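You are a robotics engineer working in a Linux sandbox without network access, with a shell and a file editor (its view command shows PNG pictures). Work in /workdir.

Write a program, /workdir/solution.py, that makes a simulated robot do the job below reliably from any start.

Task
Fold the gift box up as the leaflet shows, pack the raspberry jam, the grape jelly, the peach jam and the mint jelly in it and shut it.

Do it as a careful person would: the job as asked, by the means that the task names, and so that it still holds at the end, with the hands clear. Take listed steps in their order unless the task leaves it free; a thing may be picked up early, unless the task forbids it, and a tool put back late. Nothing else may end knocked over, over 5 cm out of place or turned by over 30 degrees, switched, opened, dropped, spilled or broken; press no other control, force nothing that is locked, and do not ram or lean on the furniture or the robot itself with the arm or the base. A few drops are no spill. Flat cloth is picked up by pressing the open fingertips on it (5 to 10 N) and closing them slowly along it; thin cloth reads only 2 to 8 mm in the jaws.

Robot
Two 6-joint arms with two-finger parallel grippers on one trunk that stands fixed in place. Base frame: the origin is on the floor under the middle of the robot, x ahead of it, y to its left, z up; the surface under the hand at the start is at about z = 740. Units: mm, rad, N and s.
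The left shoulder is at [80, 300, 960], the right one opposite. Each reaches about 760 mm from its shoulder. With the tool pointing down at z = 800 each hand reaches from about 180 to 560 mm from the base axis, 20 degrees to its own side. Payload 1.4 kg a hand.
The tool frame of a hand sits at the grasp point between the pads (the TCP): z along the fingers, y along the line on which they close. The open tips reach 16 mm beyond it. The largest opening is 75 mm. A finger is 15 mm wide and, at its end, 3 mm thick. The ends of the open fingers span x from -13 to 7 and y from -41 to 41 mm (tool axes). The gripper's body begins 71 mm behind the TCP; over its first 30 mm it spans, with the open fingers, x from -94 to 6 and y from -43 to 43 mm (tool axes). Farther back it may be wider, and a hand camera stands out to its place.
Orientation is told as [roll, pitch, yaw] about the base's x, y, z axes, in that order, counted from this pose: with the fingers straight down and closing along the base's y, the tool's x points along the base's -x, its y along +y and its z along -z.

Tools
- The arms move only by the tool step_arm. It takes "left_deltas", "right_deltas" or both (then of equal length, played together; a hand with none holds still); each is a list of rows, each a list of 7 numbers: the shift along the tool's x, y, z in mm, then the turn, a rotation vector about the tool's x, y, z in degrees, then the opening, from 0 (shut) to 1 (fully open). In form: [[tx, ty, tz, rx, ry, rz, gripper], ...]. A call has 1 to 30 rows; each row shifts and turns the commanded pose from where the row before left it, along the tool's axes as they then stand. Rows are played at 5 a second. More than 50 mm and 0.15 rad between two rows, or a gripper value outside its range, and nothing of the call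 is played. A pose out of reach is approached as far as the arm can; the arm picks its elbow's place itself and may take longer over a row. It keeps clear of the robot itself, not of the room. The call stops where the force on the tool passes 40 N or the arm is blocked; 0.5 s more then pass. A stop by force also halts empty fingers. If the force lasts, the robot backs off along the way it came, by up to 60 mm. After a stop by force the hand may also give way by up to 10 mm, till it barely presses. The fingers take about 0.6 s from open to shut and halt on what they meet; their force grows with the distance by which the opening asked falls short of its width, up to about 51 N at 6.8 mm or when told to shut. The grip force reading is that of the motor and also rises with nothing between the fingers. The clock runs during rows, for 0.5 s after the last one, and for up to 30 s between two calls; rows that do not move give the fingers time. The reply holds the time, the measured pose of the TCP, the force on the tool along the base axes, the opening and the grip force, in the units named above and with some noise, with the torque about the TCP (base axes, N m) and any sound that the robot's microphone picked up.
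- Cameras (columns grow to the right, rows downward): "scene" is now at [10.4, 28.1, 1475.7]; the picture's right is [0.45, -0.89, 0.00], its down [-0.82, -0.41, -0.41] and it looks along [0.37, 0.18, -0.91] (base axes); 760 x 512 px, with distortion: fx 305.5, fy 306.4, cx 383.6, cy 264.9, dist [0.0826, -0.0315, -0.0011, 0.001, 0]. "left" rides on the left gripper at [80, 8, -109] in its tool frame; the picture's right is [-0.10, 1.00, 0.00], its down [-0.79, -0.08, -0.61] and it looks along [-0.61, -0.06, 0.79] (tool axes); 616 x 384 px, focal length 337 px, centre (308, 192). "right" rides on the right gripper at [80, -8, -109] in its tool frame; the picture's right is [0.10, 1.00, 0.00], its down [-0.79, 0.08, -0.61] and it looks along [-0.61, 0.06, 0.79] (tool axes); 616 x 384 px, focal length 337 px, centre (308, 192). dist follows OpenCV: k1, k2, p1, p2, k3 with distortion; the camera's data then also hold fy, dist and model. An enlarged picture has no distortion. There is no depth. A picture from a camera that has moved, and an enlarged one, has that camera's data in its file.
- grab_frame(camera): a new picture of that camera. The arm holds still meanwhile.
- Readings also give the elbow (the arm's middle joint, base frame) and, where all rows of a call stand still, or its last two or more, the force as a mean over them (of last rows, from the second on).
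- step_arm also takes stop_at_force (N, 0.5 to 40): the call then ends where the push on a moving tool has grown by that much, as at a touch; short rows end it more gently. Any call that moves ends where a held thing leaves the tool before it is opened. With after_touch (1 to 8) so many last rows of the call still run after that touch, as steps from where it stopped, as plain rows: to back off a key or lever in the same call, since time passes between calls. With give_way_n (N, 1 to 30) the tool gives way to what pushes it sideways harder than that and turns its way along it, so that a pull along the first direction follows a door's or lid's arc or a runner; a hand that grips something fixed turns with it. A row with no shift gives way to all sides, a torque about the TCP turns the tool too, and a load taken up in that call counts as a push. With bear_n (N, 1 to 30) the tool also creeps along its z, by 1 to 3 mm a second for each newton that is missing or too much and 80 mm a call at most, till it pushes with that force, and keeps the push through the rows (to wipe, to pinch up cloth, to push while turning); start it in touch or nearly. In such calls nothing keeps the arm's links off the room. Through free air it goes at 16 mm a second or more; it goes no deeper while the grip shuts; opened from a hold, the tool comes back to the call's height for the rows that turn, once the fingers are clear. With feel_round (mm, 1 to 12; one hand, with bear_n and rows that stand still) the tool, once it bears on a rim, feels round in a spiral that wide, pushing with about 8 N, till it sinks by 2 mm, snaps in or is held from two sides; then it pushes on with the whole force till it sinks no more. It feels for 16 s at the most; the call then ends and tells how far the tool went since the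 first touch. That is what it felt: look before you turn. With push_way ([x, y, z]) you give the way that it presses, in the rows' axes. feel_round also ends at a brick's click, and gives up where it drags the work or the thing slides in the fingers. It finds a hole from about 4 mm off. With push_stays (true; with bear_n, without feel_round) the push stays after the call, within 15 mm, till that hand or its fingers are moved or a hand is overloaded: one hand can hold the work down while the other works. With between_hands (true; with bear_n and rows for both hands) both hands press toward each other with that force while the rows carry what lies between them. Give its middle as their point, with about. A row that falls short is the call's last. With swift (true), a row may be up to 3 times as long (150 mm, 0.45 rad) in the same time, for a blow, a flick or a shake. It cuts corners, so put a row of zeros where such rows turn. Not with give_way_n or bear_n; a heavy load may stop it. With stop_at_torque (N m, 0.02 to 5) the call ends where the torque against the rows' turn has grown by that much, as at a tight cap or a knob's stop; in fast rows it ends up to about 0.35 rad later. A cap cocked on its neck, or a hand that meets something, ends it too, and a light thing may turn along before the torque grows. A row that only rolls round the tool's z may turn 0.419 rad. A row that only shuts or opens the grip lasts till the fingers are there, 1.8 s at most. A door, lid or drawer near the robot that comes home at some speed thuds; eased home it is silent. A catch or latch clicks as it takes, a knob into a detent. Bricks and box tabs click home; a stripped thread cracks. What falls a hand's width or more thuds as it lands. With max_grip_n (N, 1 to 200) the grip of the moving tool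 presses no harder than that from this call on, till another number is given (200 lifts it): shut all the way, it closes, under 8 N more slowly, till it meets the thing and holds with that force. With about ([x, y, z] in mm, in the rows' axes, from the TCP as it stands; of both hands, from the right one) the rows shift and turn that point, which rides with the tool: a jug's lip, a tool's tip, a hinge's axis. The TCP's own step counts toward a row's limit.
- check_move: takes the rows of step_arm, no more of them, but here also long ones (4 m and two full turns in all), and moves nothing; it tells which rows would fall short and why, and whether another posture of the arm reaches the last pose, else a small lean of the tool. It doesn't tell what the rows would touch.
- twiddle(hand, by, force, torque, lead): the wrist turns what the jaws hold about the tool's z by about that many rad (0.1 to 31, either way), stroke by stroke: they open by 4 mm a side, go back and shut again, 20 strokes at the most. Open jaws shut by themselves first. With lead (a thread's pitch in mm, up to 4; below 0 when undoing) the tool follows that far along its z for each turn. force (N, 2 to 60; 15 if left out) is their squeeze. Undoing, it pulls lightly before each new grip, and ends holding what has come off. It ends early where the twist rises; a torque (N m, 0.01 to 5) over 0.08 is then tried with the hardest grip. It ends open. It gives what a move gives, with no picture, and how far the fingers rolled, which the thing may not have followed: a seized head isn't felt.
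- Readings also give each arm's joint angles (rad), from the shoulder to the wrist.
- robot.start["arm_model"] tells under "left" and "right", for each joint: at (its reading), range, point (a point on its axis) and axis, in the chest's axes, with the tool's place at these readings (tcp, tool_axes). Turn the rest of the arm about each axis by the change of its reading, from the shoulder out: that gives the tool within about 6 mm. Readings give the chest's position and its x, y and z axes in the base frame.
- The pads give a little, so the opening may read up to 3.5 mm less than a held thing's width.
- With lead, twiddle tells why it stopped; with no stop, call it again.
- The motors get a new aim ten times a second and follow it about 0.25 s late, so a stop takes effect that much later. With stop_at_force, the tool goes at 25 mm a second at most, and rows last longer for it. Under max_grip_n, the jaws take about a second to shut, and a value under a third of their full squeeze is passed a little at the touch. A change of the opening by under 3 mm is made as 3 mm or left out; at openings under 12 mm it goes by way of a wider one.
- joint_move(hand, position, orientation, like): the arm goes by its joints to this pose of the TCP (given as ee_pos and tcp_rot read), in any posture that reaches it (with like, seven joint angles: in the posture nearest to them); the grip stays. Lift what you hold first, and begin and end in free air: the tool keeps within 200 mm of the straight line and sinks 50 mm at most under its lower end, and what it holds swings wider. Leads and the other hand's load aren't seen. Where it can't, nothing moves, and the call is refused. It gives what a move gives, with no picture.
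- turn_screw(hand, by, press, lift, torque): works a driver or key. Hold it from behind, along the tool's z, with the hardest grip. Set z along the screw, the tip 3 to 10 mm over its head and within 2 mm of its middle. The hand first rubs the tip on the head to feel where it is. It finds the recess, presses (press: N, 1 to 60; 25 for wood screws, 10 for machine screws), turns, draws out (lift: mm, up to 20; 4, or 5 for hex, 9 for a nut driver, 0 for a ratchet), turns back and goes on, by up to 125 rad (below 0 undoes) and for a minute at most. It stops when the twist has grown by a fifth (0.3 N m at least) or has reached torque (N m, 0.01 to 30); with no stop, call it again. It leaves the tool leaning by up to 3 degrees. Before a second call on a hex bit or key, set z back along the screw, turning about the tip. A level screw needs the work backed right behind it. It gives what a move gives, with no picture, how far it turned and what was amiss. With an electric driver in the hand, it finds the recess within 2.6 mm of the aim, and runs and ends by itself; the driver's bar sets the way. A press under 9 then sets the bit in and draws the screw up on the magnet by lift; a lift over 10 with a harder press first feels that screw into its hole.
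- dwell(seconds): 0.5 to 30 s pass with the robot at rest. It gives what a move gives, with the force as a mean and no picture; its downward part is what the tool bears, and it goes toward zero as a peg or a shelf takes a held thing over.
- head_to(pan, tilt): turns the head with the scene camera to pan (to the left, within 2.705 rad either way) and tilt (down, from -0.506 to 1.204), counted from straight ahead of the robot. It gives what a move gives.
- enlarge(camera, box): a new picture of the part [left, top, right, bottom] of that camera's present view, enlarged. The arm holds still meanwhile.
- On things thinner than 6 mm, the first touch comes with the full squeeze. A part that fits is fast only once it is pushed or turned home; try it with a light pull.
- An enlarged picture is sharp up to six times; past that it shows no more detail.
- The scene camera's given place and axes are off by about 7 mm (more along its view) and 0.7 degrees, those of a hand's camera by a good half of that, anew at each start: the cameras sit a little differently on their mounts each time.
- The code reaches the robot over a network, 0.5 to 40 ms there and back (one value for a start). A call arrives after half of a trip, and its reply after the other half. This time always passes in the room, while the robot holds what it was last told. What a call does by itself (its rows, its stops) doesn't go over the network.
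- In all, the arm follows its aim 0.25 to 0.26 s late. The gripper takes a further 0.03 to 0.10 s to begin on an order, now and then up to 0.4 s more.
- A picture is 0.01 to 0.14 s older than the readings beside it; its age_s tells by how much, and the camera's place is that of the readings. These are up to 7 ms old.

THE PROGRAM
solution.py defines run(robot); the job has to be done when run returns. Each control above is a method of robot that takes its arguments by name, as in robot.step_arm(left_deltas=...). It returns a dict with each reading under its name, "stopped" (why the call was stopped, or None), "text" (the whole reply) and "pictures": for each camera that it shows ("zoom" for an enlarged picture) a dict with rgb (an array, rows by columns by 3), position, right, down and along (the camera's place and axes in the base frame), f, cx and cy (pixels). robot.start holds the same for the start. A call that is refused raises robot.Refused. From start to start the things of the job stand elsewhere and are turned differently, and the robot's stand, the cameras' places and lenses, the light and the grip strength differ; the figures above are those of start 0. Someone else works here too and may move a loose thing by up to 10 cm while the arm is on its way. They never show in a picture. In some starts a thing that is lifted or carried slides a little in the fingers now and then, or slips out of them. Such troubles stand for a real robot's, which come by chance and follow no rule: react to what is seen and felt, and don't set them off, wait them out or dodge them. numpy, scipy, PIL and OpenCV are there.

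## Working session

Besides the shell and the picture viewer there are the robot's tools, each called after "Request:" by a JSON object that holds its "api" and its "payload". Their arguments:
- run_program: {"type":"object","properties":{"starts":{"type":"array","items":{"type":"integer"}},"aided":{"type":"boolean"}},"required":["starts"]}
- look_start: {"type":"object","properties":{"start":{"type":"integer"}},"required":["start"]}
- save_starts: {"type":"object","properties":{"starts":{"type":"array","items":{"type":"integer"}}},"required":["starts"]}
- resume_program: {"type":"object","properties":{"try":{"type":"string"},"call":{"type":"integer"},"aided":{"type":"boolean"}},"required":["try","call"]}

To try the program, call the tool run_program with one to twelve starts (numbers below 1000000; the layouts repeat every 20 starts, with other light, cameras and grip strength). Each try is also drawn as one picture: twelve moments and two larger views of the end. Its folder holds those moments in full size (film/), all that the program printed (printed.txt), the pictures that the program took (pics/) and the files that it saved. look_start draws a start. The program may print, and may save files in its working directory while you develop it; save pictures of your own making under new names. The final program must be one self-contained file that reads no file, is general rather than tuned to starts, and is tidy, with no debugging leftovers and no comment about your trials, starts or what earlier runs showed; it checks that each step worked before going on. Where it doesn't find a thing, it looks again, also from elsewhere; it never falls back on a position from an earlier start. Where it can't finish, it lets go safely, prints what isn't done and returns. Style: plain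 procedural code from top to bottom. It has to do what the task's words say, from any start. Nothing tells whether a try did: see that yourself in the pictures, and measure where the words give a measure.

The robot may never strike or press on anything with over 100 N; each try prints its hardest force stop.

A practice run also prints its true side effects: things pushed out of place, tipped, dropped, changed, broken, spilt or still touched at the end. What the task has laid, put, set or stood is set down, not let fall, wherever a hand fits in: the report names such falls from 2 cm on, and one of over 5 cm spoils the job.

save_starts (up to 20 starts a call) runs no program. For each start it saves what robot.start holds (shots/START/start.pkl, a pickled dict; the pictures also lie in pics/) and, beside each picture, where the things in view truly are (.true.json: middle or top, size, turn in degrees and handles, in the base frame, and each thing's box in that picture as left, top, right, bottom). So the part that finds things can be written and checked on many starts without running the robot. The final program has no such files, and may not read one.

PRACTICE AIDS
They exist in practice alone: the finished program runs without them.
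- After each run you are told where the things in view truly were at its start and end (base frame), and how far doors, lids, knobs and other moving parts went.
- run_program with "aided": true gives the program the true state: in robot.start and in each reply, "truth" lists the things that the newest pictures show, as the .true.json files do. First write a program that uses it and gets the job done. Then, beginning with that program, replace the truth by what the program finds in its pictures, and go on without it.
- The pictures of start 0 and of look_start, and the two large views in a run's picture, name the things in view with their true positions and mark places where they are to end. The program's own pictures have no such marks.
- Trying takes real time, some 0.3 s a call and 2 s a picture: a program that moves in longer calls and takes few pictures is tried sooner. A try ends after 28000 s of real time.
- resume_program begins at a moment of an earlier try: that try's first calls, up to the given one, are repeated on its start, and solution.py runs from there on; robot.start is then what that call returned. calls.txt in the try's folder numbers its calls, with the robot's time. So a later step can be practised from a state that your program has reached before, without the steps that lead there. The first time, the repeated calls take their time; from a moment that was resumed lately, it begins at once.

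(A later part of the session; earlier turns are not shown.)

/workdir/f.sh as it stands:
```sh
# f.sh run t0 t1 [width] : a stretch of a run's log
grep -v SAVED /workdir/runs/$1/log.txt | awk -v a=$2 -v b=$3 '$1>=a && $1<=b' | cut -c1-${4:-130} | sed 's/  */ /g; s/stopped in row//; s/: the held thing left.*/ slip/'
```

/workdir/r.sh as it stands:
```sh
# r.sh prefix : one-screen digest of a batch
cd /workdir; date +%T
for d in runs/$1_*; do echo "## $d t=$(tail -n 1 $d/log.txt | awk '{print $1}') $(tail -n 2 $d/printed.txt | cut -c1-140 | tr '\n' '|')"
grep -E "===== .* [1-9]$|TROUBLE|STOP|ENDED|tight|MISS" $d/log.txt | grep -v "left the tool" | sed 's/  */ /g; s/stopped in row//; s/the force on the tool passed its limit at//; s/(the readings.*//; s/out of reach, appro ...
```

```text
truly, at the start (base frame, mm): gift box middle [417.0, 128.0, 741.0], turned -103.0 degrees; raspberry jam middle [622.0, 278.0, 761.0], turned -13.0 degrees; gift box inside top [421.0, 127.0, 743.0], turned -103.0 degrees; grape jelly middle [541.0, 326.0, 761.0], turned 118.0 degrees; peach jam middle [578.0, -81.0, 761.0], turned 57.0 degrees; mint jelly middle [484.0, -122.0, 761.0], turned 97.0 degrees; gift box left front ear middle [377.0, 279.0, 741.0], turned to -0.0 degrees (shut 90.0, open 0.0); gift box left inner wall middle [466.0, 350.0, 741.0], turned to -0.0 degrees (shut 90.0, open 0.0); gift box right inner wall middle [367.0, -93.0, 741.0], turned to -0.0 degrees (shut 90.0, open 0.0); gift box left wall top middle [459.0, 316.0, 741.0], turned to -0.0 degrees (shut 90.0, open 0.0); gift box left outer wall middle [451.0, 281.0, 741.0], turned to -0.0 degrees (shut 90.0, open 0.0); gift box right wall top middle [375.0, -59.0, 741.0], turned to -0.0 degrees (shut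 90.0, open 0.0)
truly, at the end (base frame, mm): gift box middle [409.0, -7.0, 741.0], turned -87.0 degrees; gift box left wall top middle [403.0, 113.0, 806.0], turned to 91.5 degrees (shut 90.0, open 0.0); gift box right wall top middle [415.0, -127.0, 806.0], turned to 93.3 degrees (shut 90.0, open 0.0); gift box right front ear middle [391.0, -128.0, 772.0], turned to 89.3 degrees (shut 90.0, open 0.0); gift box left front ear middle [379.0, 112.0, 772.0], turned to 89.3 degrees (shut 90.0, open 0.0); gift box left outer wall middle [403.0, 116.0, 774.0], turned to 89.6 degrees (shut 90.0, open 0.0); gift box right outer wall middle [415.0, -130.0, 774.0], turned to 89.6 degrees (shut 90.0, open 0.0); gift box left inner wall middle [403.0, 109.0, 775.0], turned to 87.8 degrees (shut 90.0, open 0.0); gift box right inner wall middle [415.0, -123.0, 774.0], turned to 86.1 degrees (shut 90.0, open 0.0); gift box left lid wing middle [406.0, 103.0, 782.0], turned to 94.3 degrees (shut 90.0, open 0.0); gift box right lid wing middle [418.0, -118.0, 782.0], turned to 91.6 degrees (shut 90.0, open 0.0)
truly, parts that move: gift box left front ear turns from 90 (shut) to 0 (open) degrees: -0 at the start, -0 to 147.2 on the way, 89.3 at the end; gift box left inner wall turns from 90 (shut) to 0 (open) degrees: -0 at the start, -0 to 111.9 on the way, 87.8 at the end; gift box right inner wall turns from 90 (shut) to 0 (open) degrees: -0 at the start, -0 to 110.4 on the way, 86.1 at the end; gift box left wall top turns from 90 (shut) to 0 (open) degrees: -0 at the start, -0.4 to 100 on the way, 91.5 at the end; gift box left outer wall turns from 90 (shut) to 0 (open) degrees: -0 at the start, -0 to 90.4 on the way, 89.6 at the end; gift box right wall top turns from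 90 (shut) to 0 (open) degrees: -0 at the start, -0 to 100 on the way, 93.3 at the end; gift box front wall turns from 90 (shut) to 0 (open) degrees: -0 at the start, -0 to 130.2 on the way, 89.2 at the end; gift box left back ear turns from 90 (shut) to 0 (open) degrees: 0 at the start, -4.1 to 146.3 on the way, 89.3 at the end
The box is folded, packed and shut.

start 82: the program ran to its end; ended at 777 s after 542 calls; force stops 0; side effects: none; picture: runs/065_start82/film.png
truly, at the start (base frame, mm): gift box middle [384.0, -2.0, 741.0], turned -88.0 degrees; raspberry jam middle [479.0, 220.0, 761.0], turned -178.0 degrees; gift box inside top [388.0, -2.0, 743.0], turned -88.0 degrees; grape jelly middle [597.0, 288.0, 761.0], turned 22.0 degrees; peach jam middle [460.0, -335.0, 761.0], turned -1.0 degrees; mint jelly middle [593.0, -352.0, 761.0], turned -43.0 degrees; gift box right front ear middle [316.0, -142.0, 741.0], turned to -0.0 degrees (shut 90.0, open 0.0); gift box right outer wall middle [388.0, -158.0, 741.0], turned to -0.0 degrees (shut 90.0, open 0.0); gift box right wall top middle [389.0, -194.0, 741.0], turned to -0.0 degrees (shut 90.0, open 0.0); gift box right inner wall middle [390.0, -229.0, 741.0], turned to -0.0 degrees (shut 90.0, open 0.0); gift box front wall middle [310.0, -4.0, 741.0], turned to -0.0 degrees (shut 90.0, open 0.0); gift box right back ear middle [460.0, -138.0, 741.0], turned to 0.0 degrees (shut 90.0, open 0.0); gift box back wall middle [458.0, 0.0, 741.0], turned to -0.0 degrees (shut 90.0, open 0.0); gift box left inner wall middle [377.0, 224.0, 741.0], turned to -0.0 degrees (shut 90.0, open 0.0); gift box right lid wing middle [532.0, -133.0, 741.0], turned to 0.0 degrees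 (shut 90.0, open 0.0); gift box left wall top middle [378.0, 190.0, 741.0], turned to -0.0 degrees (shut 90.0, open 0.0)
truly, at the end (base frame, mm): gift box middle [397.0, -3.0, 741.0], turned -90.0 degrees; gift box right wall top middle [397.0, -123.0, 806.0], turned to 91.9 degrees (shut 90.0, open 0.0); gift box right front ear middle [373.0, -124.0, 772.0], turned to 89.3 degrees (shut 90.0, open 0.0); gift box left wall top middle [396.0, 117.0, 806.0], turned to 93.4 degrees (shut 90.0, open 0.0); gift box right outer wall middle [397.0, -127.0, 774.0], turned to 89.6 degrees (shut 90.0, open 0.0); gift box left front ear middle [372.0, 117.0, 772.0], turned to 89.3 degrees (shut 90.0, open 0.0); gift box right inner wall middle [397.0, -120.0, 775.0], turned to 87.4 degrees (shut 90.0, open 0.0); gift box right lid wing middle [400.0, -114.0, 782.0], turned to 93.3 degrees (shut 90.0, open 0.0); gift box left outer wall middle [396.0, 120.0, 774.0], turned to 89.6 degrees (shut 90.0, open 0.0); gift box left inner wall middle [396.0, 113.0, 774.0], turned to 86.0 degrees (shut 90.0, open 0.0); gift box left lid wing middle [399.0, 107.0, 782.0], turned to 93.5 degrees (shut 90.0, open 0.0)
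truly, parts that move: gift box right front ear turns from 90 (shut) to 0 (open) degrees: -0 at the start, -0 to 143.7 on the way, 89.3 at the end; gift box right outer wall turns from 90 (shut) to 0 (open) degrees: -0 at the start, -0.3 to 90.4 on the way, 89.6 at the end; gift box right wall top turns from 90 (shut) to 0 (open) degrees: -0 at the start, -0 to 100 on the way, 91.9 at the end; gift box right inner wall turns from 90 (shut) to 0 (open) degrees: -0 at the start, -0 to 108.3 on the way, 87.4 at the end; gift box front wall turns from 90 (shut) to 0 (open) degrees: -0 at the start, -0 to 132 on the way, 89.2 at the end; gift box right back ear turns from 90 (shut) to 0 (open) degrees: 0 at the start, -1.1 to 140.3 on the way, 89.3 at the end; gift box back wall turns from 90 (shut) to 0 (open) degrees: -0 at the start, -0 to 137.6 on the way, 91.2 at the end; gift box left inner wall turns from 90 (shut) to 0 (open) degrees: -0 at the start, -0 to 110 on the way, 86 at the end
The box is folded, packed and shut.

start 84: the program ran to its end; ended at 829 s after 590 calls; force stops 0; side effects: none; picture: runs/065_start84/film.png
truly, at the start (base frame, mm): gift box middle [347.0, -50.0, 741.0], turned -102.0 degrees; raspberry jam middle [652.0, 272.0, 761.0], turned 135.0 degrees; gift box inside top [351.0, -51.0, 743.0], turned -102.0 degrees; grape jelly middle [526.0, 228.0, 761.0], turned 71.0 degrees; peach jam middle [519.0, -267.0, 761.0], turned 33.0 degrees; mint jelly middle [439.0, -284.0, 761.0], turned 109.0 degrees; gift box right inner wall middle [299.0, -272.0, 741.0], turned to -0.0 degrees (shut 90.0, open 0.0); gift box right wall top middle [306.0, -237.0, 741.0], turned to -0.0 degrees (shut 90.0, open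 0.0); gift box left inner wall middle [396.0, 171.0, 741.0], turned to -0.0 degrees (shut 90.0, open 0.0); gift box right outer wall middle [314.0, -202.0, 741.0], turned to -0.0 degrees (shut 90.0, open 0.0); gift box right front ear middle [247.0, -169.0, 741.0], turned to -0.0 degrees (shut 90.0, open 0.0); gift box right back ear middle [388.0, -200.0, 741.0], turned to 0.0 degrees (shut 90.0, open 0.0); gift box left wall top middle [388.0, 137.0, 741.0], turned to -0.0 degrees (shut 90.0, open 0.0); gift box right lid wing middle [460.0, -213.0, 741.0], turned to 0.0 degrees (shut 90.0, open 0.0)
truly, at the end (base frame, mm): gift box middle [401.0, 12.0, 741.0], turned -88.0 degrees; gift box left wall top middle [397.0, 132.0, 806.0], turned to 92.9 degrees (shut 90.0, open 0.0); gift box left front ear middle [373.0, 131.0, 772.0], turned to 89.3 degrees (shut 90.0, open 0.0); gift box left outer wall middle [397.0, 135.0, 774.0], turned to 89.6 degrees (shut 90.0, open 0.0); gift box right wall top middle [405.0, -109.0, 806.0], turned to 94.1 degrees (shut 90.0, open 0.0); gift box left inner wall middle [397.0, 128.0, 775.0], turned to 86.5 degrees (shut 90.0, open 0.0); gift box left lid wing middle [400.0, 122.0, 782.0], turned to 93.7 degrees (shut 90.0, open 0.0); gift box right front ear middle [381.0, -109.0, 772.0], turned to 89.3 degrees (shut 90.0, open 0.0); gift box right outer wall middle [405.0, -112.0, 774.0], turned to 89.6 degrees (shut 90.0, open 0.0); gift box right inner wall middle [405.0, -105.0, 774.0], turned to 85.3 degrees (shut 90.0, open 0.0); gift box right lid wing middle [407.0, -99.0, 782.0], turned to 93.8 degrees (shut 90.0, open 0.0)
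truly, parts that move: gift box right inner wall turns from 90 (shut) to 0 (open) degrees: -0 at the start, -0 to 106.9 on the way, 85.3 at the end; gift box right wall top turns from 90 (shut) to 0 (open) degrees: -0 at the start, -0 to 98.5 on the way, 94.1 at the end; gift box left inner wall turns from 90 (shut) to 0 (open) degrees: -0 at the start, -0 to 110.4 on the way, 86.5 at the end; gift box right outer wall turns from 90 (shut) to 0 (open) degrees: -0 at the start, -0 to 90.4 on the way, 89.6 at the end; gift box right front ear turns from 90 (shut) to 0 (open) degrees: -0 at the start, -0 to 144.8 on the way, 89.3 at the end; gift box right back ear turns from 90 (shut) to 0 (open) degrees: 0 at the start, -1.1 to 143.2 on the way, 89.3 at the end; gift box left wall top turns from 90 (shut) to 0 (open) degrees: -0 at the start, -0.4 to 99.6 on the way, 92.9 at the end; gift box right lid wing turns from 90 (shut) to 0 (open) degrees: 0 at the start, 0 to 162.9 on the way, 93.8 at the end
The box is folded, packed and shut.

start 86: the program ran to its end; ended at 796 s after 567 calls; force stops 0; side effects: none; picture: runs/065_start86/film.png
truly, at the start (base frame, mm): gift box middle [290.0, -7.0, 741.0], turned -73.0 degrees; raspberry jam middle [471.0, 367.0, 761.0], turned 112.0 degrees; gift box inside top [294.0, -6.0, 743.0], turned -73.0 degrees; grape jelly middle [318.0, 366.0, 761.0], turned 137.0 degrees; peach jam middle [308.0, -328.0, 761.0], turned -141.0 degrees; mint jelly middle [514.0, -288.0, 761.0], turned 169.0 degrees; gift box right wall top middle [346.0, -190.0, 741.0], turned to -0.0 degrees (shut 90.0, open 0.0); gift box right outer wall middle [336.0, -156.0, 741.0], turned to -0.0 degrees (shut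 90.0, open 0.0); gift box right inner wall middle [357.0, -224.0, 741.0], turned to -0.0 degrees (shut 90.0, open 0.0); gift box right back ear middle [400.0, -117.0, 741.0], turned to 0.0 degrees (shut 90.0, open 0.0); gift box right front ear middle [262.0, -160.0, 741.0], turned to -0.0 degrees (shut 90.0, open 0.0); gift box right lid wing middle [468.0, -93.0, 741.0], turned to 0.0 degrees (shut 90.0, open 0.0); gift box left back ear middle [319.0, 146.0, 741.0], turned to 0.0 degrees (shut 90.0, open 0.0); gift box left outer wall middle [245.0, 142.0, 741.0], turned to -0.0 degrees (shut 90.0, open 0.0); gift box left wall top middle [234.0, 177.0, 741.0], turned to -0.0 degrees (shut 90.0, open 0.0); gift box left lid wing middle [389.0, 165.0, 741.0], turned to 0.0 degrees (shut 90.0, open 0.0)
truly, at the end (base frame, mm): gift box middle [393.0, -1.0, 741.0], turned -90.0 degrees; gift box right wall top middle [393.0, -121.0, 806.0], turned to 91.8 degrees (shut 90.0, open 0.0); gift box right front ear middle [369.0, -121.0, 772.0], turned to 89.3 degrees (shut 90.0, open 0.0); gift box right outer wall middle [393.0, -124.0, 774.0], turned to 89.6 degrees (shut 90.0, open 0.0); gift box left wall top middle [393.0, 119.0, 806.0], turned to 91.4 degrees (shut 90.0, open 0.0); gift box right inner wall middle [393.0, -117.0, 775.0], turned to 87.5 degrees (shut 90.0, open 0.0); gift box right lid wing middle [396.0, -112.0, 782.0], turned to 92.9 degrees (shut 90.0, open 0.0); gift box left front ear middle [369.0, 119.0, 772.0], turned to 89.3 degrees (shut 90.0, open 0.0); gift box left outer wall middle [393.0, 123.0, 774.0], turned to 89.6 degrees (shut 90.0, open 0.0); gift box left inner wall middle [393.0, 115.0, 775.0], turned to 88.0 degrees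 (shut 90.0, open 0.0); gift box left lid wing middle [396.0, 110.0, 782.0], turned to 92.7 degrees (shut 90.0, open 0.0)
truly, parts that move: gift box right wall top turns from 90 (shut) to 0 (open) degrees: -0 at the start, -0 to 99.7 on the way, 91.8 at the end; gift box right outer wall turns from 90 (shut) to 0 (open) degrees: -0 at the start, -0 to 90.4 on the way, 89.6 at the end; gift box right inner wall turns from 90 (shut) to 0 (open) degrees: -0 at the start, -0 to 110.5 on the way, 87.5 at the end; gift box right back ear turns from 90 (shut) to 0 (open) degrees: 0 at the start, -1.1 to 142.4 on the way, 89.3 at the end; gift box right front ear turns from 90 (shut) to 0 (open) degrees: -0 at the start, -0.2 to 144.9 on the way, 89.3 at the end; gift box right lid wing turns from 90 (shut) to 0 (open) degrees: 0 at the start, 0 to 161.3 on the way, 92.9 at the end; gift box left back ear turns from 90 (shut) to 0 (open) degrees: 0 at the start, -5.1 to 145.6 on the way, 89.3 at the end; gift box left outer wall turns from 90 (shut) to 0 (open) degrees: -0 at the start, -0 to 90.4 on the way, 89.6 at the end
The box is folded, packed and shut.

start 88: the program ran to its end; ended at 856 s after 584 calls; force stops 0; side effects: none; picture: runs/065_start88/film.png
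truly, at the start (base frame, mm): gift box middle [343.0, -62.0, 741.0], turned -76.0 degrees; raspberry jam middle [305.0, 279.0, 761.0], turned 8.0 degrees; gift box inside top [347.0, -61.0, 743.0], turned -76.0 degrees; grape jelly middle [441.0, 187.0, 761.0], turned -73.0 degrees; peach jam middle [539.0, -402.0, 761.0], turned -155.0 degrees; mint jelly middle [440.0, -463.0, 761.0], turned -84.0 degrees; gift box right front ear middle [306.0, -213.0, 741.0], turned to -0.0 degrees (shut 90.0, open 0.0); gift box left front ear middle [240.0, 54.0, 741.0], turned to -0.0 degrees (shut 90.0, open 0.0); gift box right outer wall middle [380.0, -214.0, 741.0], turned to -0.0 degrees (shut 90.0, open 0.0); gift box right wall top middle [389.0, -248.0, 741.0], turned to -0.0 degrees (shut 90.0, open 0.0); gift box left outer wall middle [306.0, 89.0, 741.0], turned to -0.0 degrees (shut 90.0, open 0.0); gift box right inner wall middle [397.0, -282.0, 741.0], turned to -0.0 degrees (shut 90.0, open 0.0); gift box left wall top middle [297.0, 124.0, 741.0], turned to -0.0 degrees (shut 90.0, open 0.0); gift box front wall middle [271.0, -80.0, 741.0], turned to -0.0 degrees (shut 90.0, open 0.0); gift box left back ear middle [380.0, 89.0, 741.0], turned to 0.0 degrees (shut 90.0, open 0.0); gift box left inner wall middle [289.0, 158.0, 741.0], turned to -0.0 degrees (shut 90.0, open 0.0)
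truly, at the end (base frame, mm): gift box middle [400.0, -4.0, 741.0], turned -90.0 degrees; gift box right wall top middle [399.0, -124.0, 806.0], turned to 93.7 degrees (shut 90.0, open 0.0); gift box right front ear middle [375.0, -124.0, 772.0], turned to 89.3 degrees (shut 90.0, open 0.0); gift box left wall top middle [400.0, 117.0, 806.0], turned to 93.7 degrees (shut 90.0, open 0.0); gift box right outer wall middle [399.0, -127.0, 774.0], turned to 89.6 degrees (shut 90.0, open 0.0); gift box left front ear middle [376.0, 117.0, 772.0], turned to 89.3 degrees (shut 90.0, open 0.0); gift box right inner wall middle [399.0, -120.0, 774.0], turned to 85.7 degrees (shut 90.0, open 0.0); gift box right lid wing middle [402.0, -115.0, 782.0], turned to 92.0 degrees (shut 90.0, open 0.0); gift box left outer wall middle [400.0, 120.0, 774.0], turned to 89.6 degrees (shut 90.0, open 0.0); gift box left inner wall middle [400.0, 113.0, 774.0], turned to 85.6 degrees (shut 90.0, open 0.0); gift box left lid wing middle [403.0, 107.0, 782.0], turned to 93.1 degrees (shut 90.0, open 0.0)
truly, parts that move: gift box right front ear turns from 90 (shut) to 0 (open) degrees: -0 at the start, -0 to 146.2 on the way, 89.3 at the end; gift box left front ear turns from 90 (shut) to 0 (open) degrees: -0 at the start, -0 to 150.7 on the way, 89.3 at the end; gift box right outer wall turns from 90 (shut) to 0 (open) degrees: -0 at the start, -0 to 90.4 on the way, 89.6 at the end; gift box right wall top turns from 90 (shut) to 0 (open) degrees: -0 at the start, -0 to 100 on the way, 93.7 at the end; gift box left outer wall turns from 90 (shut) to 0 (open) degrees: -0 at the start, -0 to 90.4 on the way, 89.6 at the end; gift box right inner wall turns from 90 (shut) to 0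 (open) degrees: -0 at the start, -0 to 109.9 on the way, 85.7 at the end; gift box left wall top turns from 90 (shut) to 0 (open) degrees: -0 at the start, -0.4 to 98.9 on the way, 93.7 at the end; gift box front wall turns from 90 (shut) to 0 (open) degrees: -0 at the start, -0 to 132 on the way, 89.2 at the end
The box is folded, packed and shut.

start 92: the program ran to its end; ended at 843 s after 571 calls; force stops 0; side effects: none; picture: runs/065_start92/film.png
truly, at the start (base frame, mm): gift box middle [359.0, 212.0, 741.0], turned -83.0 degrees; raspberry jam middle [262.0, 463.0, 761.0], turned 79.0 degrees; gift box inside top [363.0, 213.0, 743.0], turned -83.0 degrees; grape jelly middle [626.0, 254.0, 761.0], turned -155.0 degrees; peach jam middle [593.0, -242.0, 761.0], turned -5.0 degrees; mint jelly middle [486.0, -149.0, 761.0], turned 168.0 degrees; gift box front wall middle [285.0, 203.0, 741.0], turned to -0.0 degrees (shut 90.0, open 0.0); gift box left front ear middle [270.0, 339.0, 741.0], turned to -0.0 degrees (shut 90.0, open 0.0); gift box back wall middle [432.0, 221.0, 741.0], turned to -0.0 degrees (shut 90.0, open 0.0); gift box left outer wall middle [339.0, 367.0, 741.0], turned to -0.0 degrees (shut 90.0, open 0.0); gift box left back ear middle [413.0, 358.0, 741.0], turned to 0.0 degrees (shut 90.0, open 0.0); gift box left wall top middle [334.0, 402.0, 741.0], turned to -0.0 degrees (shut 90.0, open 0.0); gift box lid middle [504.0, 231.0, 741.0], turned to -0.0 degrees (shut 90.0, open 0.0); gift box left inner wall middle [330.0, 437.0, 741.0], turned to -0.0 degrees (shut 90.0, open 0.0); gift box left lid wing middle [485.0, 364.0, 741.0], turned to 0.0 degrees (shut 90.0, open 0.0); gift box right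 front ear middle [305.0, 66.0, 741.0], turned to -0.0 degrees (shut 90.0, open 0.0)
truly, at the end (base frame, mm): gift box middle [400.0, 5.0, 741.0], turned -91.0 degrees; gift box left wall top middle [402.0, 125.0, 806.0], turned to 93.4 degrees (shut 90.0, open 0.0); gift box left front ear middle [378.0, 125.0, 772.0], turned to 89.3 degrees (shut 90.0, open 0.0); gift box right wall top middle [398.0, -115.0, 806.0], turned to 90.9 degrees (shut 90.0, open 0.0); gift box left outer wall middle [402.0, 128.0, 774.0], turned to 89.6 degrees (shut 90.0, open 0.0); gift box right front ear middle [374.0, -115.0, 772.0], turned to 89.3 degrees (shut 90.0, open 0.0); gift box left inner wall middle [402.0, 121.0, 774.0], turned to 85.9 degrees (shut 90.0, open 0.0); gift box left lid wing middle [405.0, 116.0, 782.0], turned to 92.7 degrees (shut 90.0, open 0.0); gift box right outer wall middle [398.0, -119.0, 774.0], turned to 89.6 degrees (shut 90.0, open 0.0); gift box right inner wall middle [398.0, -112.0, 775.0], turned to 88.5 degrees (shut 90.0, open 0.0); gift box right lid wing middle [401.0, -106.0, 782.0], turned to 92.3 degrees (shut 90.0, open 0.0)
truly, parts that move: gift box front wall turns from 90 (shut) to 0 (open) degrees: -0 at the start, -0 to 130.5 on the way, 89.2 at the end; gift box left front ear turns from 90 (shut) to 0 (open) degrees: -0 at the start, -0 to 147.1 on the way, 89.3 at the end; gift box back wall turns from 90 (shut) to 0 (open) degrees: -0 at the start, -0 to 137 on the way, 91.2 at the end; gift box left outer wall turns from 90 (shut) to 0 (open) degrees: -0 at the start, -0 to 90.4 on the way, 89.6 at the end; gift box left back ear turns from 90 (shut) to 0 (open) degrees: 0 at the start, -3.6 to 144.3 on the way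, 89.3 at the end; gift box left wall top turns from 90 (shut) to 0 (open) degrees: -0 at the start, -0.2 to 99.9 on the way, 93.4 at the end; gift box lid turns from 90 (shut) to 0 (open) degrees: -0 at the start, -0.5 to 91.5 on the way, 91.2 at the end; gift box left inner wall turns from 90 (shut) to 0 (open) degrees: -0 at the start, -0 to 110.3 on the way, 85.9 at the end
The box is folded, packed and shut.

start 94: the program ran to its end; ended at 803 s after 563 calls; force stops 1, the hardest at 50 N; side effects: none; picture: runs/065_start94/film.png
truly, at the start (base frame, mm): gift box middle [249.0, 4.0, 741.0], turned -90.0 degrees; raspberry jam middle [377.0, 286.0, 761.0], turned -110.0 degrees; gift box inside top [253.0, 4.0, 743.0], turned -90.0 degrees; grape jelly middle [468.0, 369.0, 761.0], turned -137.0 degrees; peach jam middle [262.0, -307.0, 761.0], turned 82.0 degrees; mint jelly middle [375.0, -251.0, 761.0], turned 91.0 degrees; gift box right back ear middle [320.0, -134.0, 741.0], turned to 0.0 degrees (shut 90.0, open 0.0); gift box right outer wall middle [248.0, -152.0, 741.0], turned to -0.0 degrees (shut 90.0, open 0.0); gift box right lid wing middle [393.0, -131.0, 741.0], turned to 0.0 degrees (shut 90.0, open 0.0); gift box right wall top middle [248.0, -188.0, 741.0], turned to -0.0 degrees (shut 90.0, open 0.0); gift box back wall middle [323.0, 4.0, 741.0], turned to -0.0 degrees (shut 90.0, open 0.0); gift box right inner wall middle [248.0, -223.0, 741.0], turned to -0.0 degrees (shut 90.0, open 0.0); gift box left back ear middle [321.0, 141.0, 741.0], turned to 0.0 degrees (shut 90.0, open 0.0); gift box right front ear middle [176.0, -133.0, 741.0], turned to -0.0 degrees (shut 90.0, open 0.0); gift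 box lid middle [395.0, 3.0, 741.0], turned to -0.0 degrees (shut 90.0, open 0.0); gift box left outer wall middle [249.0, 160.0, 741.0], turned to -0.0 degrees (shut 90.0, open 0.0)
truly, at the end (base frame, mm): gift box middle [393.0, 3.0, 741.0], turned -91.0 degrees; gift box right wall top middle [392.0, -117.0, 806.0], turned to 94.3 degrees (shut 90.0, open 0.0); gift box right front ear middle [368.0, -117.0, 772.0], turned to 89.3 degrees (shut 90.0, open 0.0); gift box right outer wall middle [392.0, -120.0, 774.0], turned to 89.6 degrees (shut 90.0, open 0.0); gift box left wall top middle [394.0, 123.0, 806.0], turned to 93.6 degrees (shut 90.0, open 0.0); gift box right inner wall middle [392.0, -113.0, 774.0], turned to 85.1 degrees (shut 90.0, open 0.0); gift box left front ear middle [370.0, 123.0, 772.0], turned to 89.3 degrees (shut 90.0, open 0.0); gift box right lid wing middle [395.0, -108.0, 782.0], turned to 92.8 degrees (shut 90.0, open 0.0); gift box left outer wall middle [394.0, 127.0, 774.0], turned to 89.6 degrees (shut 90.0, open 0.0); gift box left inner wall middle [394.0, 120.0, 774.0], turned to 85.8 degrees (shut 90.0, open 0.0); gift box left lid wing middle [397.0, 114.0, 782.0], turned to 92.8 degrees (shut 90.0, open 0.0)
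truly, parts that move: gift box right back ear turns from 90 (shut) to 0 (open) degrees: 0 at the start, -1.1 to 141.8 on the way, 89.3 at the end; gift box right outer wall turns from 90 (shut) to 0 (open) degrees: -0 at the start, -0 to 90.4 on the way, 89.6 at the end; gift box right lid wing turns from 90 (shut) to 0 (open) degrees: 0 at the start, 0 to 161.3 on the way, 92.8 at the end; gift box right wall top turns from 90 (shut) to 0 (open) degrees: -0 at the start, -0 to 100 on the way, 94.3 at the end; gift box back wall turns from 90 (shut) to 0 (open) degrees: -0 at the start, -0.9 to 137.7 on the way, 91.2 at the end; gift box right inner wall turns from 90 (shut) to 0 (open) degrees: -0 at the start, -0 to 107.9 on the way, 85.1 at the end; gift box left back ear turns from 90 (shut) to 0 (open) degrees: 0 at the start, -4.5 to 144.3 on the way, 89.3 at the end; gift box right front ear turns from 90 (shut) to 0 (open) degrees: -0 at the start, -0 to 146.8 on the way, 89.3 at the end
The box is folded, packed and shut.

start 95: the program ran to its end; ended at 846 s after 588 calls; force stops 0; side effects: none; picture: runs/065_start95/film.png
truly, at the start (base frame, mm): gift box middle [329.0, 17.0, 741.0], turned -72.0 degrees; raspberry jam middle [534.0, 340.0, 761.0], turned 168.0 degrees; gift box inside top [333.0, 18.0, 743.0], turned -72.0 degrees; grape jelly middle [340.0, 365.0, 761.0], turned -9.0 degrees; peach jam middle [577.0, -140.0, 761.0], turned -146.0 degrees; mint jelly middle [504.0, -181.0, 761.0], turned 70.0 degrees; gift box left outer wall middle [281.0, 165.0, 741.0], turned to -0.0 degrees (shut 90.0, open 0.0); gift box left wall top middle [270.0, 199.0, 741.0], turned to -0.0 degrees (shut 90.0, open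 0.0); gift box left back ear middle [355.0, 170.0, 741.0], turned to 0.0 degrees (shut 90.0, open 0.0); gift box left front ear middle [218.0, 126.0, 741.0], turned to -0.0 degrees (shut 90.0, open 0.0); gift box left inner wall middle [259.0, 233.0, 741.0], turned to -0.0 degrees (shut 90.0, open 0.0); gift box left lid wing middle [425.0, 190.0, 741.0], turned to 0.0 degrees (shut 90.0, open 0.0); gift box back wall middle [399.0, 39.0, 741.0], turned to -0.0 degrees (shut 90.0, open 0.0); gift box front wall middle [259.0, -6.0, 741.0], turned to -0.0 degrees (shut 90.0, open 0.0); gift box lid middle [468.0, 62.0, 741.0], turned to -0.0 degrees (shut 90.0, open 0.0); gift box right inner wall middle [398.0, -199.0, 741.0], turned to -0.0 degrees (shut 90.0, open 0.0)
truly, at the end (base frame, mm): gift box middle [403.0, 6.0, 741.0], turned -88.0 degrees; gift box left wall top middle [400.0, 126.0, 806.0], turned to 92.6 degrees (shut 90.0, open 0.0); gift box left front ear middle [376.0, 125.0, 772.0], turned to 89.3 degrees (shut 90.0, open 0.0); gift box left outer wall middle [400.0, 129.0, 774.0], turned to 89.6 degrees (shut 90.0, open 0.0); gift box left inner wall middle [400.0, 122.0, 775.0], turned to 86.8 degrees (shut 90.0, open 0.0); gift box right wall top middle [406.0, -114.0, 806.0], turned to 91.5 degrees (shut 90.0, open 0.0); gift box left lid wing middle [403.0, 115.0, 782.0], turned to 96.9 degrees (shut 90.0, open 0.0); gift box right front ear middle [382.0, -115.0, 772.0], turned to 89.3 degrees (shut 90.0, open 0.0); gift box right outer wall middle [406.0, -118.0, 774.0], turned to 89.6 degrees (shut 90.0, open 0.0); gift box right inner wall middle [406.0, -110.0, 775.0], turned to 87.9 degrees (shut 90.0, open 0.0); gift box right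 lid wing middle [409.0, -105.0, 782.0], turned to 92.7 degrees (shut 90.0, open 0.0)
truly, parts that move: gift box left outer wall turns from 90 (shut) to 0 (open) degrees: -0 at the start, -0 to 90.4 on the way, 89.6 at the end; gift box left wall top turns from 90 (shut) to 0 (open) degrees: -0 at the start, -0.2 to 99.9 on the way, 92.6 at the end; gift box left back ear turns from 90 (shut) to 0 (open) degrees: 0 at the start, -3.7 to 147.6 on the way, 89.3 at the end; gift box left front ear turns from 90 (shut) to 0 (open) degrees: -0 at the start, -0.1 to 148.9 on the way, 89.3 at the end; gift box left inner wall turns from 90 (shut) to 0 (open) degrees: -0 at the start, -0 to 110.2 on the way, 86.8 at the end; gift box left lid wing turns from 90 (shut) to 0 (open) degrees: 0 at the start, 0 to 163.1 on the way, 96.9 at the end; gift box back wall turns from 90 (shut) to 0 (open) degrees: -0 at the start, -0 to 137.1 on the way, 91.2 at the end; gift box front wall turns from 90 (shut) to 0 (open) degrees: -0 at the start, -0 to 131 on the way, 89.2 at the end
The box is folded, packed and shut.

start 99: the program ran to its end; ended at 850 s after 595 calls; force stops 1, the hardest at 40 N; side effects: none; picture: runs/065_start99/film.png
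truly, at the start (base frame, mm): gift box middle [449.0, -59.0, 741.0], turned -87.0 degrees; raspberry jam middle [428.0, 333.0, 761.0], turned 77.0 degrees; gift box inside top [453.0, -58.0, 743.0], turned -87.0 degrees; grape jelly middle [556.0, 234.0, 761.0], turned 154.0 degrees; peach jam middle [596.0, -252.0, 761.0], turned 83.0 degrees; mint jelly middle [626.0, -343.0, 761.0], turned -156.0 degrees; gift box left front ear middle [370.0, 75.0, 741.0], turned to -0.0 degrees (shut 90.0, open 0.0); gift box left outer wall middle [441.0, 97.0, 741.0], turned to -0.0 degrees (shut 90.0, open 0.0); gift box left wall top middle [439.0, 133.0, 741.0], turned to -0.0 degrees (shut 90.0, open 0.0); gift box left inner wall middle [438.0, 168.0, 741.0], turned to -0.0 degrees (shut 90.0, open 0.0); gift box front wall middle [375.0, -62.0, 741.0], turned to -0.0 degrees (shut 90.0, open 0.0); gift box left back ear middle [514.0, 83.0, 741.0], turned to 0.0 degrees (shut 90.0, open 0.0); gift box back wall middle [523.0, -55.0, 741.0], turned to -0.0 degrees (shut 90.0, open 0.0); gift box left lid wing middle [587.0, 84.0, 741.0], turned to 0.0 degrees (shut 90.0, open 0.0); gift box right inner wall middle [461.0, -285.0, 741.0], turned to -0.0 degrees (shut 90.0, open 0.0); gift box right front ear middle [384.0, -200.0, 741.0], turned to -0.0 degrees (shut 90.0, open 0.0)
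truly, at the end (base frame, mm): gift box middle [388.0, 0.0, 741.0], turned -91.0 degrees; gift box left wall top middle [389.0, 120.0, 806.0], turned to 93.4 degrees (shut 90.0, open 0.0); gift box left front ear middle [365.0, 120.0, 772.0], turned to 89.3 degrees (shut 90.0, open 0.0); gift box right wall top middle [386.0, -121.0, 806.0], turned to 91.5 degrees (shut 90.0, open 0.0); gift box left outer wall middle [389.0, 123.0, 774.0], turned to 89.6 degrees (shut 90.0, open 0.0); gift box right front ear middle [362.0, -120.0, 772.0], turned to 89.3 degrees (shut 90.0, open 0.0); gift box left inner wall middle [389.0, 116.0, 774.0], turned to 85.9 degrees (shut 90.0, open 0.0); gift box left lid wing middle [392.0, 111.0, 782.0], turned to 92.6 degrees (shut 90.0, open 0.0); gift box right outer wall middle [386.0, -124.0, 774.0], turned to 89.6 degrees (shut 90.0, open 0.0); gift box right inner wall middle [386.0, -117.0, 775.0], turned to 87.9 degrees (shut 90.0, open 0.0); gift box right lid wing middle [389.0, -112.0, 782.0], turned to 92.1 degrees (shut 90.0, open 0.0)
truly, parts that move: gift box left front ear turns from 90 (shut) to 0 (open) degrees: -0 at the start, -0.3 to 147.8 on the way, 89.3 at the end; gift box left outer wall turns from 90 (shut) to 0 (open) degrees: -0 at the start, -0 to 90.4 on the way, 89.6 at the end; gift box left wall top turns from 90 (shut) to 0 (open) degrees: -0 at the start, -0.3 to 99.1 on the way, 93.4 at the end; gift box left inner wall turns from 90 (shut) to 0 (open) degrees: -0 at the start, -0 to 110 on the way, 85.9 at the end; gift box front wall turns from 90 (shut) to 0 (open) degrees: -0 at the start, -0 to 132.1 on the way, 89.2 at the end; gift box left back ear turns from 90 (shut) to 0 (open)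 degrees: 0 at the start, -5 to 145.3 on the way, 89.3 at the end; gift box back wall turns from 90 (shut) to 0 (open) degrees: -0 at the start, -0 to 138 on the way, 91.2 at the end; gift box left lid wing turns from 90 (shut) to 0 (open) degrees: 0 at the start, 0 to 161.4 on the way, 92.6 at the end
The box is folded, packed and shut.
```

```bash
cd /workdir && sh r.sh 065 130 12
```

```text
00:34:22
## runs/065_start58 t=829.7 The box is folded, packed and shut.|
 214.4 again: raise the front wall 1
 520.4 STOP  1 (left hand):  41 N 
 520.4 TROUBLE  1 (left hand):  41 N 
 531.9 again: lock the left side wall 1
 627.5 again: pack all the jars 1
## runs/065_start65 t=840.3 The box is folded, packed and shut.|
 201.4 again: raise the front wall 1
 430.9 STOP  5 (right hand):  40 N 
 632.5 again: pack all the jars 1
## runs/065_start73 t=824.6 The box is folded, packed and shut.|
 184.1 again: raise the front wall 1
 265.0 MISS left
 621.2 again: pack all the jars 1
## runs/065_start80 t=800.9 The box is folded, packed and shut.|
 186.5 again: raise the front wall 1
 598.4 again: pack all the jars 1
## runs/065_start82 t=776.8 The box is folded, packed and shut.|
 165.6 again: raise the front wall 1
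 564.0 again: pack all the jars 1
## runs/065_start84 t=828.7 The box is folded, packed and shut.|
 182.3 again: raise the front wall 1
 586.8 again: pack all the jars 1
 691.5 again: bend the left wing 1
## runs/065_start86 t=795.5 The box is folded, packed and shut.|
 187.0 again: raise the front wall 1
 598.3 again: pack all the jars 1
## runs/065_start88 t=856.3 The box is folded, packed and shut.|
 178.6 again: raise the front wall 1
 631.3 again: pack all the jars 1
## runs/065_start92 t=842.5 The box is folded, packed and shut.|
 215.2 again: raise the front wall 1
 638.3 again: pack all the jars 1
## runs/065_start94 t=803.1 The box is folded, packed and shut.|
 199.2 again: raise the front wall 1
 262.5 STOP  13 (right hand):  50 N 
 262.5 TROUBLE  13 (right hand):  50 N 
 599.3 again: pack all the jars 1
## runs/065_start95 t=845.6 The box is folded, packed and shut.|
 183.1 again: raise the front wall 1
 602.0 again: pack all the jars 1
 708.7 again: bend the left wing 1
## runs/065_start99 t=850.3 The box is folded, packed and shut.|
 75.5 TROUBLE the grape jelly isn't where it was
 198.7 again: raise the front wall 1
 230.3 STOP  3 (left hand):  40 N 
 230.3 TROUBLE  3 (left hand):  40 N 
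 251.4 again: raise the front wall 3
 640.2 again: pack all the jars 1
```

View /workdir/runs/065_start94/film.png

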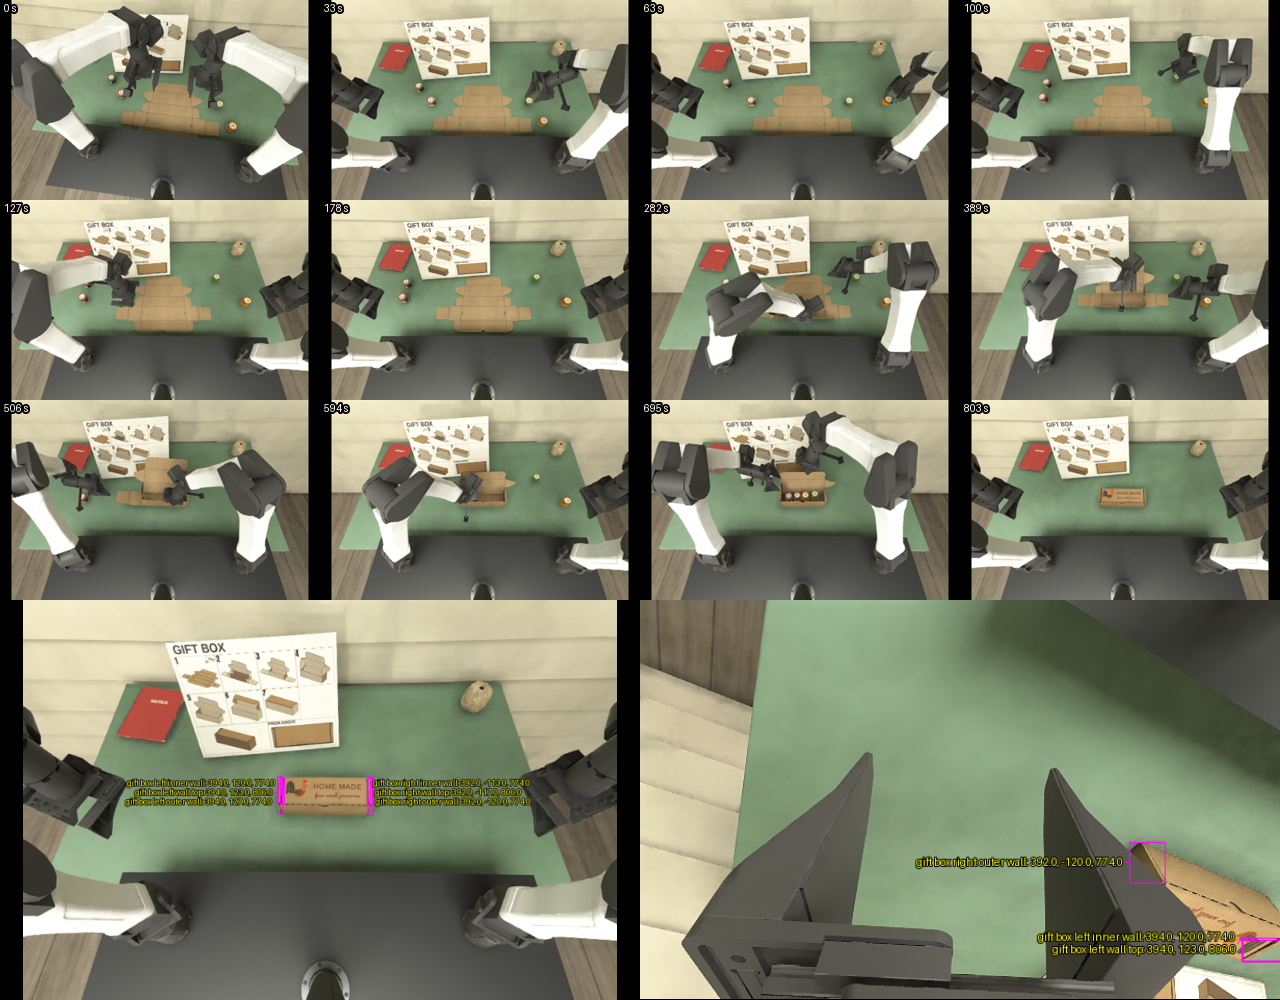

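```bash
cd /workdir && sh f.sh 065_start94 245 285 170; echo; sh f.sh 065_start58 505 535 170; echo; sh f.sh 065_start99 215 252 170
```

```text
 245.2 deep l -45,112,2 e 13,-2,1 F -4,0,19 g27 front=67 
 246.3 over l -44,112,2 e 13,-2,0 F -3,0,18 g27 front=78 
 246.3 over r -41,-113,3 e 9,3,0 F -2,-1,12 g24 
 247.4 over l -46,112,3 e 15,-2,0 F -5,0,15 g20 front=93 
 247.4 over r -42,-113,3 e 10,3,0 F -4,2,12 g16 
 248.8 over l -42,113,4 e 12,-3,-1 F -6,0,12 g14 front=108 BOX 317,-2,0 
 248.8 over r -40,-115,4 e 9,5,0 F -6,1,10 g12 
 249.9 over l -39,114,6 e 8,-4,-3 F -9,-5,22 g9 front=117 LFE=2 BOX 320,-2,0 
 249.9 over r -37,-115,5 e 7,5,-2 F -7,6,18 g10 
 251.1 STOP  2 (right hand) slip
 252.4 STOP  2 (left hand) slip
 253.7 over l -29,113,5 e -2,-3,-2 F 1,-1,20 g6 front=129 LFE=1 BOX 327,-2,0 
 253.7 over r -29,-114,4 e -2,4,-1 F 0,2,18 g5 
 262.5 STOP  13 (right hand): the force on the tool passed its limit at 50 N (the readings are from after th
 262.5 TROUBLE  13 (right hand): the force on the tool passed its limit at 50 N (the readings are from after the stop); t
 273.1 LOOK 329,-12,-1 true 327,-3,-1 front=76
 273.1 ===== raise the back wall 0
 282.5 grip l -44,49,16 e -1,1,-1 F 0,-1,2 g2 front=76 

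 505.5 f l 1,121,120 e -1,1,-1 F 0,1,-1 g66 LBE=88 LFE=89 LO=88 
 506.6 f l 7,92,109 e 3,0,2 F -2,2,0 g66 LBE=90 LI=14 LO=90 LT=29 
 507.5 f l 13,73,93 e -1,1,-1 F -2,1,1 g67 LT=54 
 508.9 f l 14,67,71 e -2,1,-1 F -1,1,2 g63 LI=12 LT=78 
 510.0 f l 12,69,56 e 0,1,-1 F -2,1,2 g60 LT=94 
 511.2 f l 14,74,43 e -2,1,-2 F 1,0,2 g52 LI=23 LT=100 
 512.4 f l 13,83,29 e -1,1,-2 F 0,0,2 g43 LI=41 
 513.6 f l 12,92,18 e 0,1,0 F 0,-1,1 g33 LI=56 
 515.2 STOP  2 (left hand) slip
 517.9 drag tab y 117.03 z 2.63 top 70.0 hand 5,119,33 F -1,1,14 g8.6 N36 
 518.8 drag tab y 117.02 z 2.60 top 70.2 hand 5,119,32 F -3,0,25 g8.6 N36 
 519.5 drag tab y 117.01 z 2.59 top 70.3 hand 2,123,27 F -3,2,28 g8.6 N36 
 520.4 STOP  1 (left hand): the force on the tool passed its limit at 41 N (the readings are from after the 
 520.4 TROUBLE  1 (left hand): the force on the tool passed its limit at 41 N (the readings are from after the stop); the
 531.9 LOOK 394,5,-1 true 396,-6,0 front=90 back=63 LO=89(90) LT=83(76) LI=97(103) RT=83(92) RI=97(87)
 531.9 ===== lock the left side wall 1

 221.4 LOOK 336,-4,0 true 338,-11,0 front=19
 221.4 ===== raise the front wall 2
 226.1 astride TRUTH ([338.0, -11.0, 742.0], -90.0, 0) front=20
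 230.3 STOP  3 (left hand): the force on the tool passed its limit at 40 N (the readings are from after the 
 230.3 TROUBLE  3 (left hand): the force on the tool passed its limit at 40 N (the readings are from after the stop); the
 251.4 LOOK 337,-4,0 true 339,-11,0 front=20
 251.4 ===== raise the front wall 3
```

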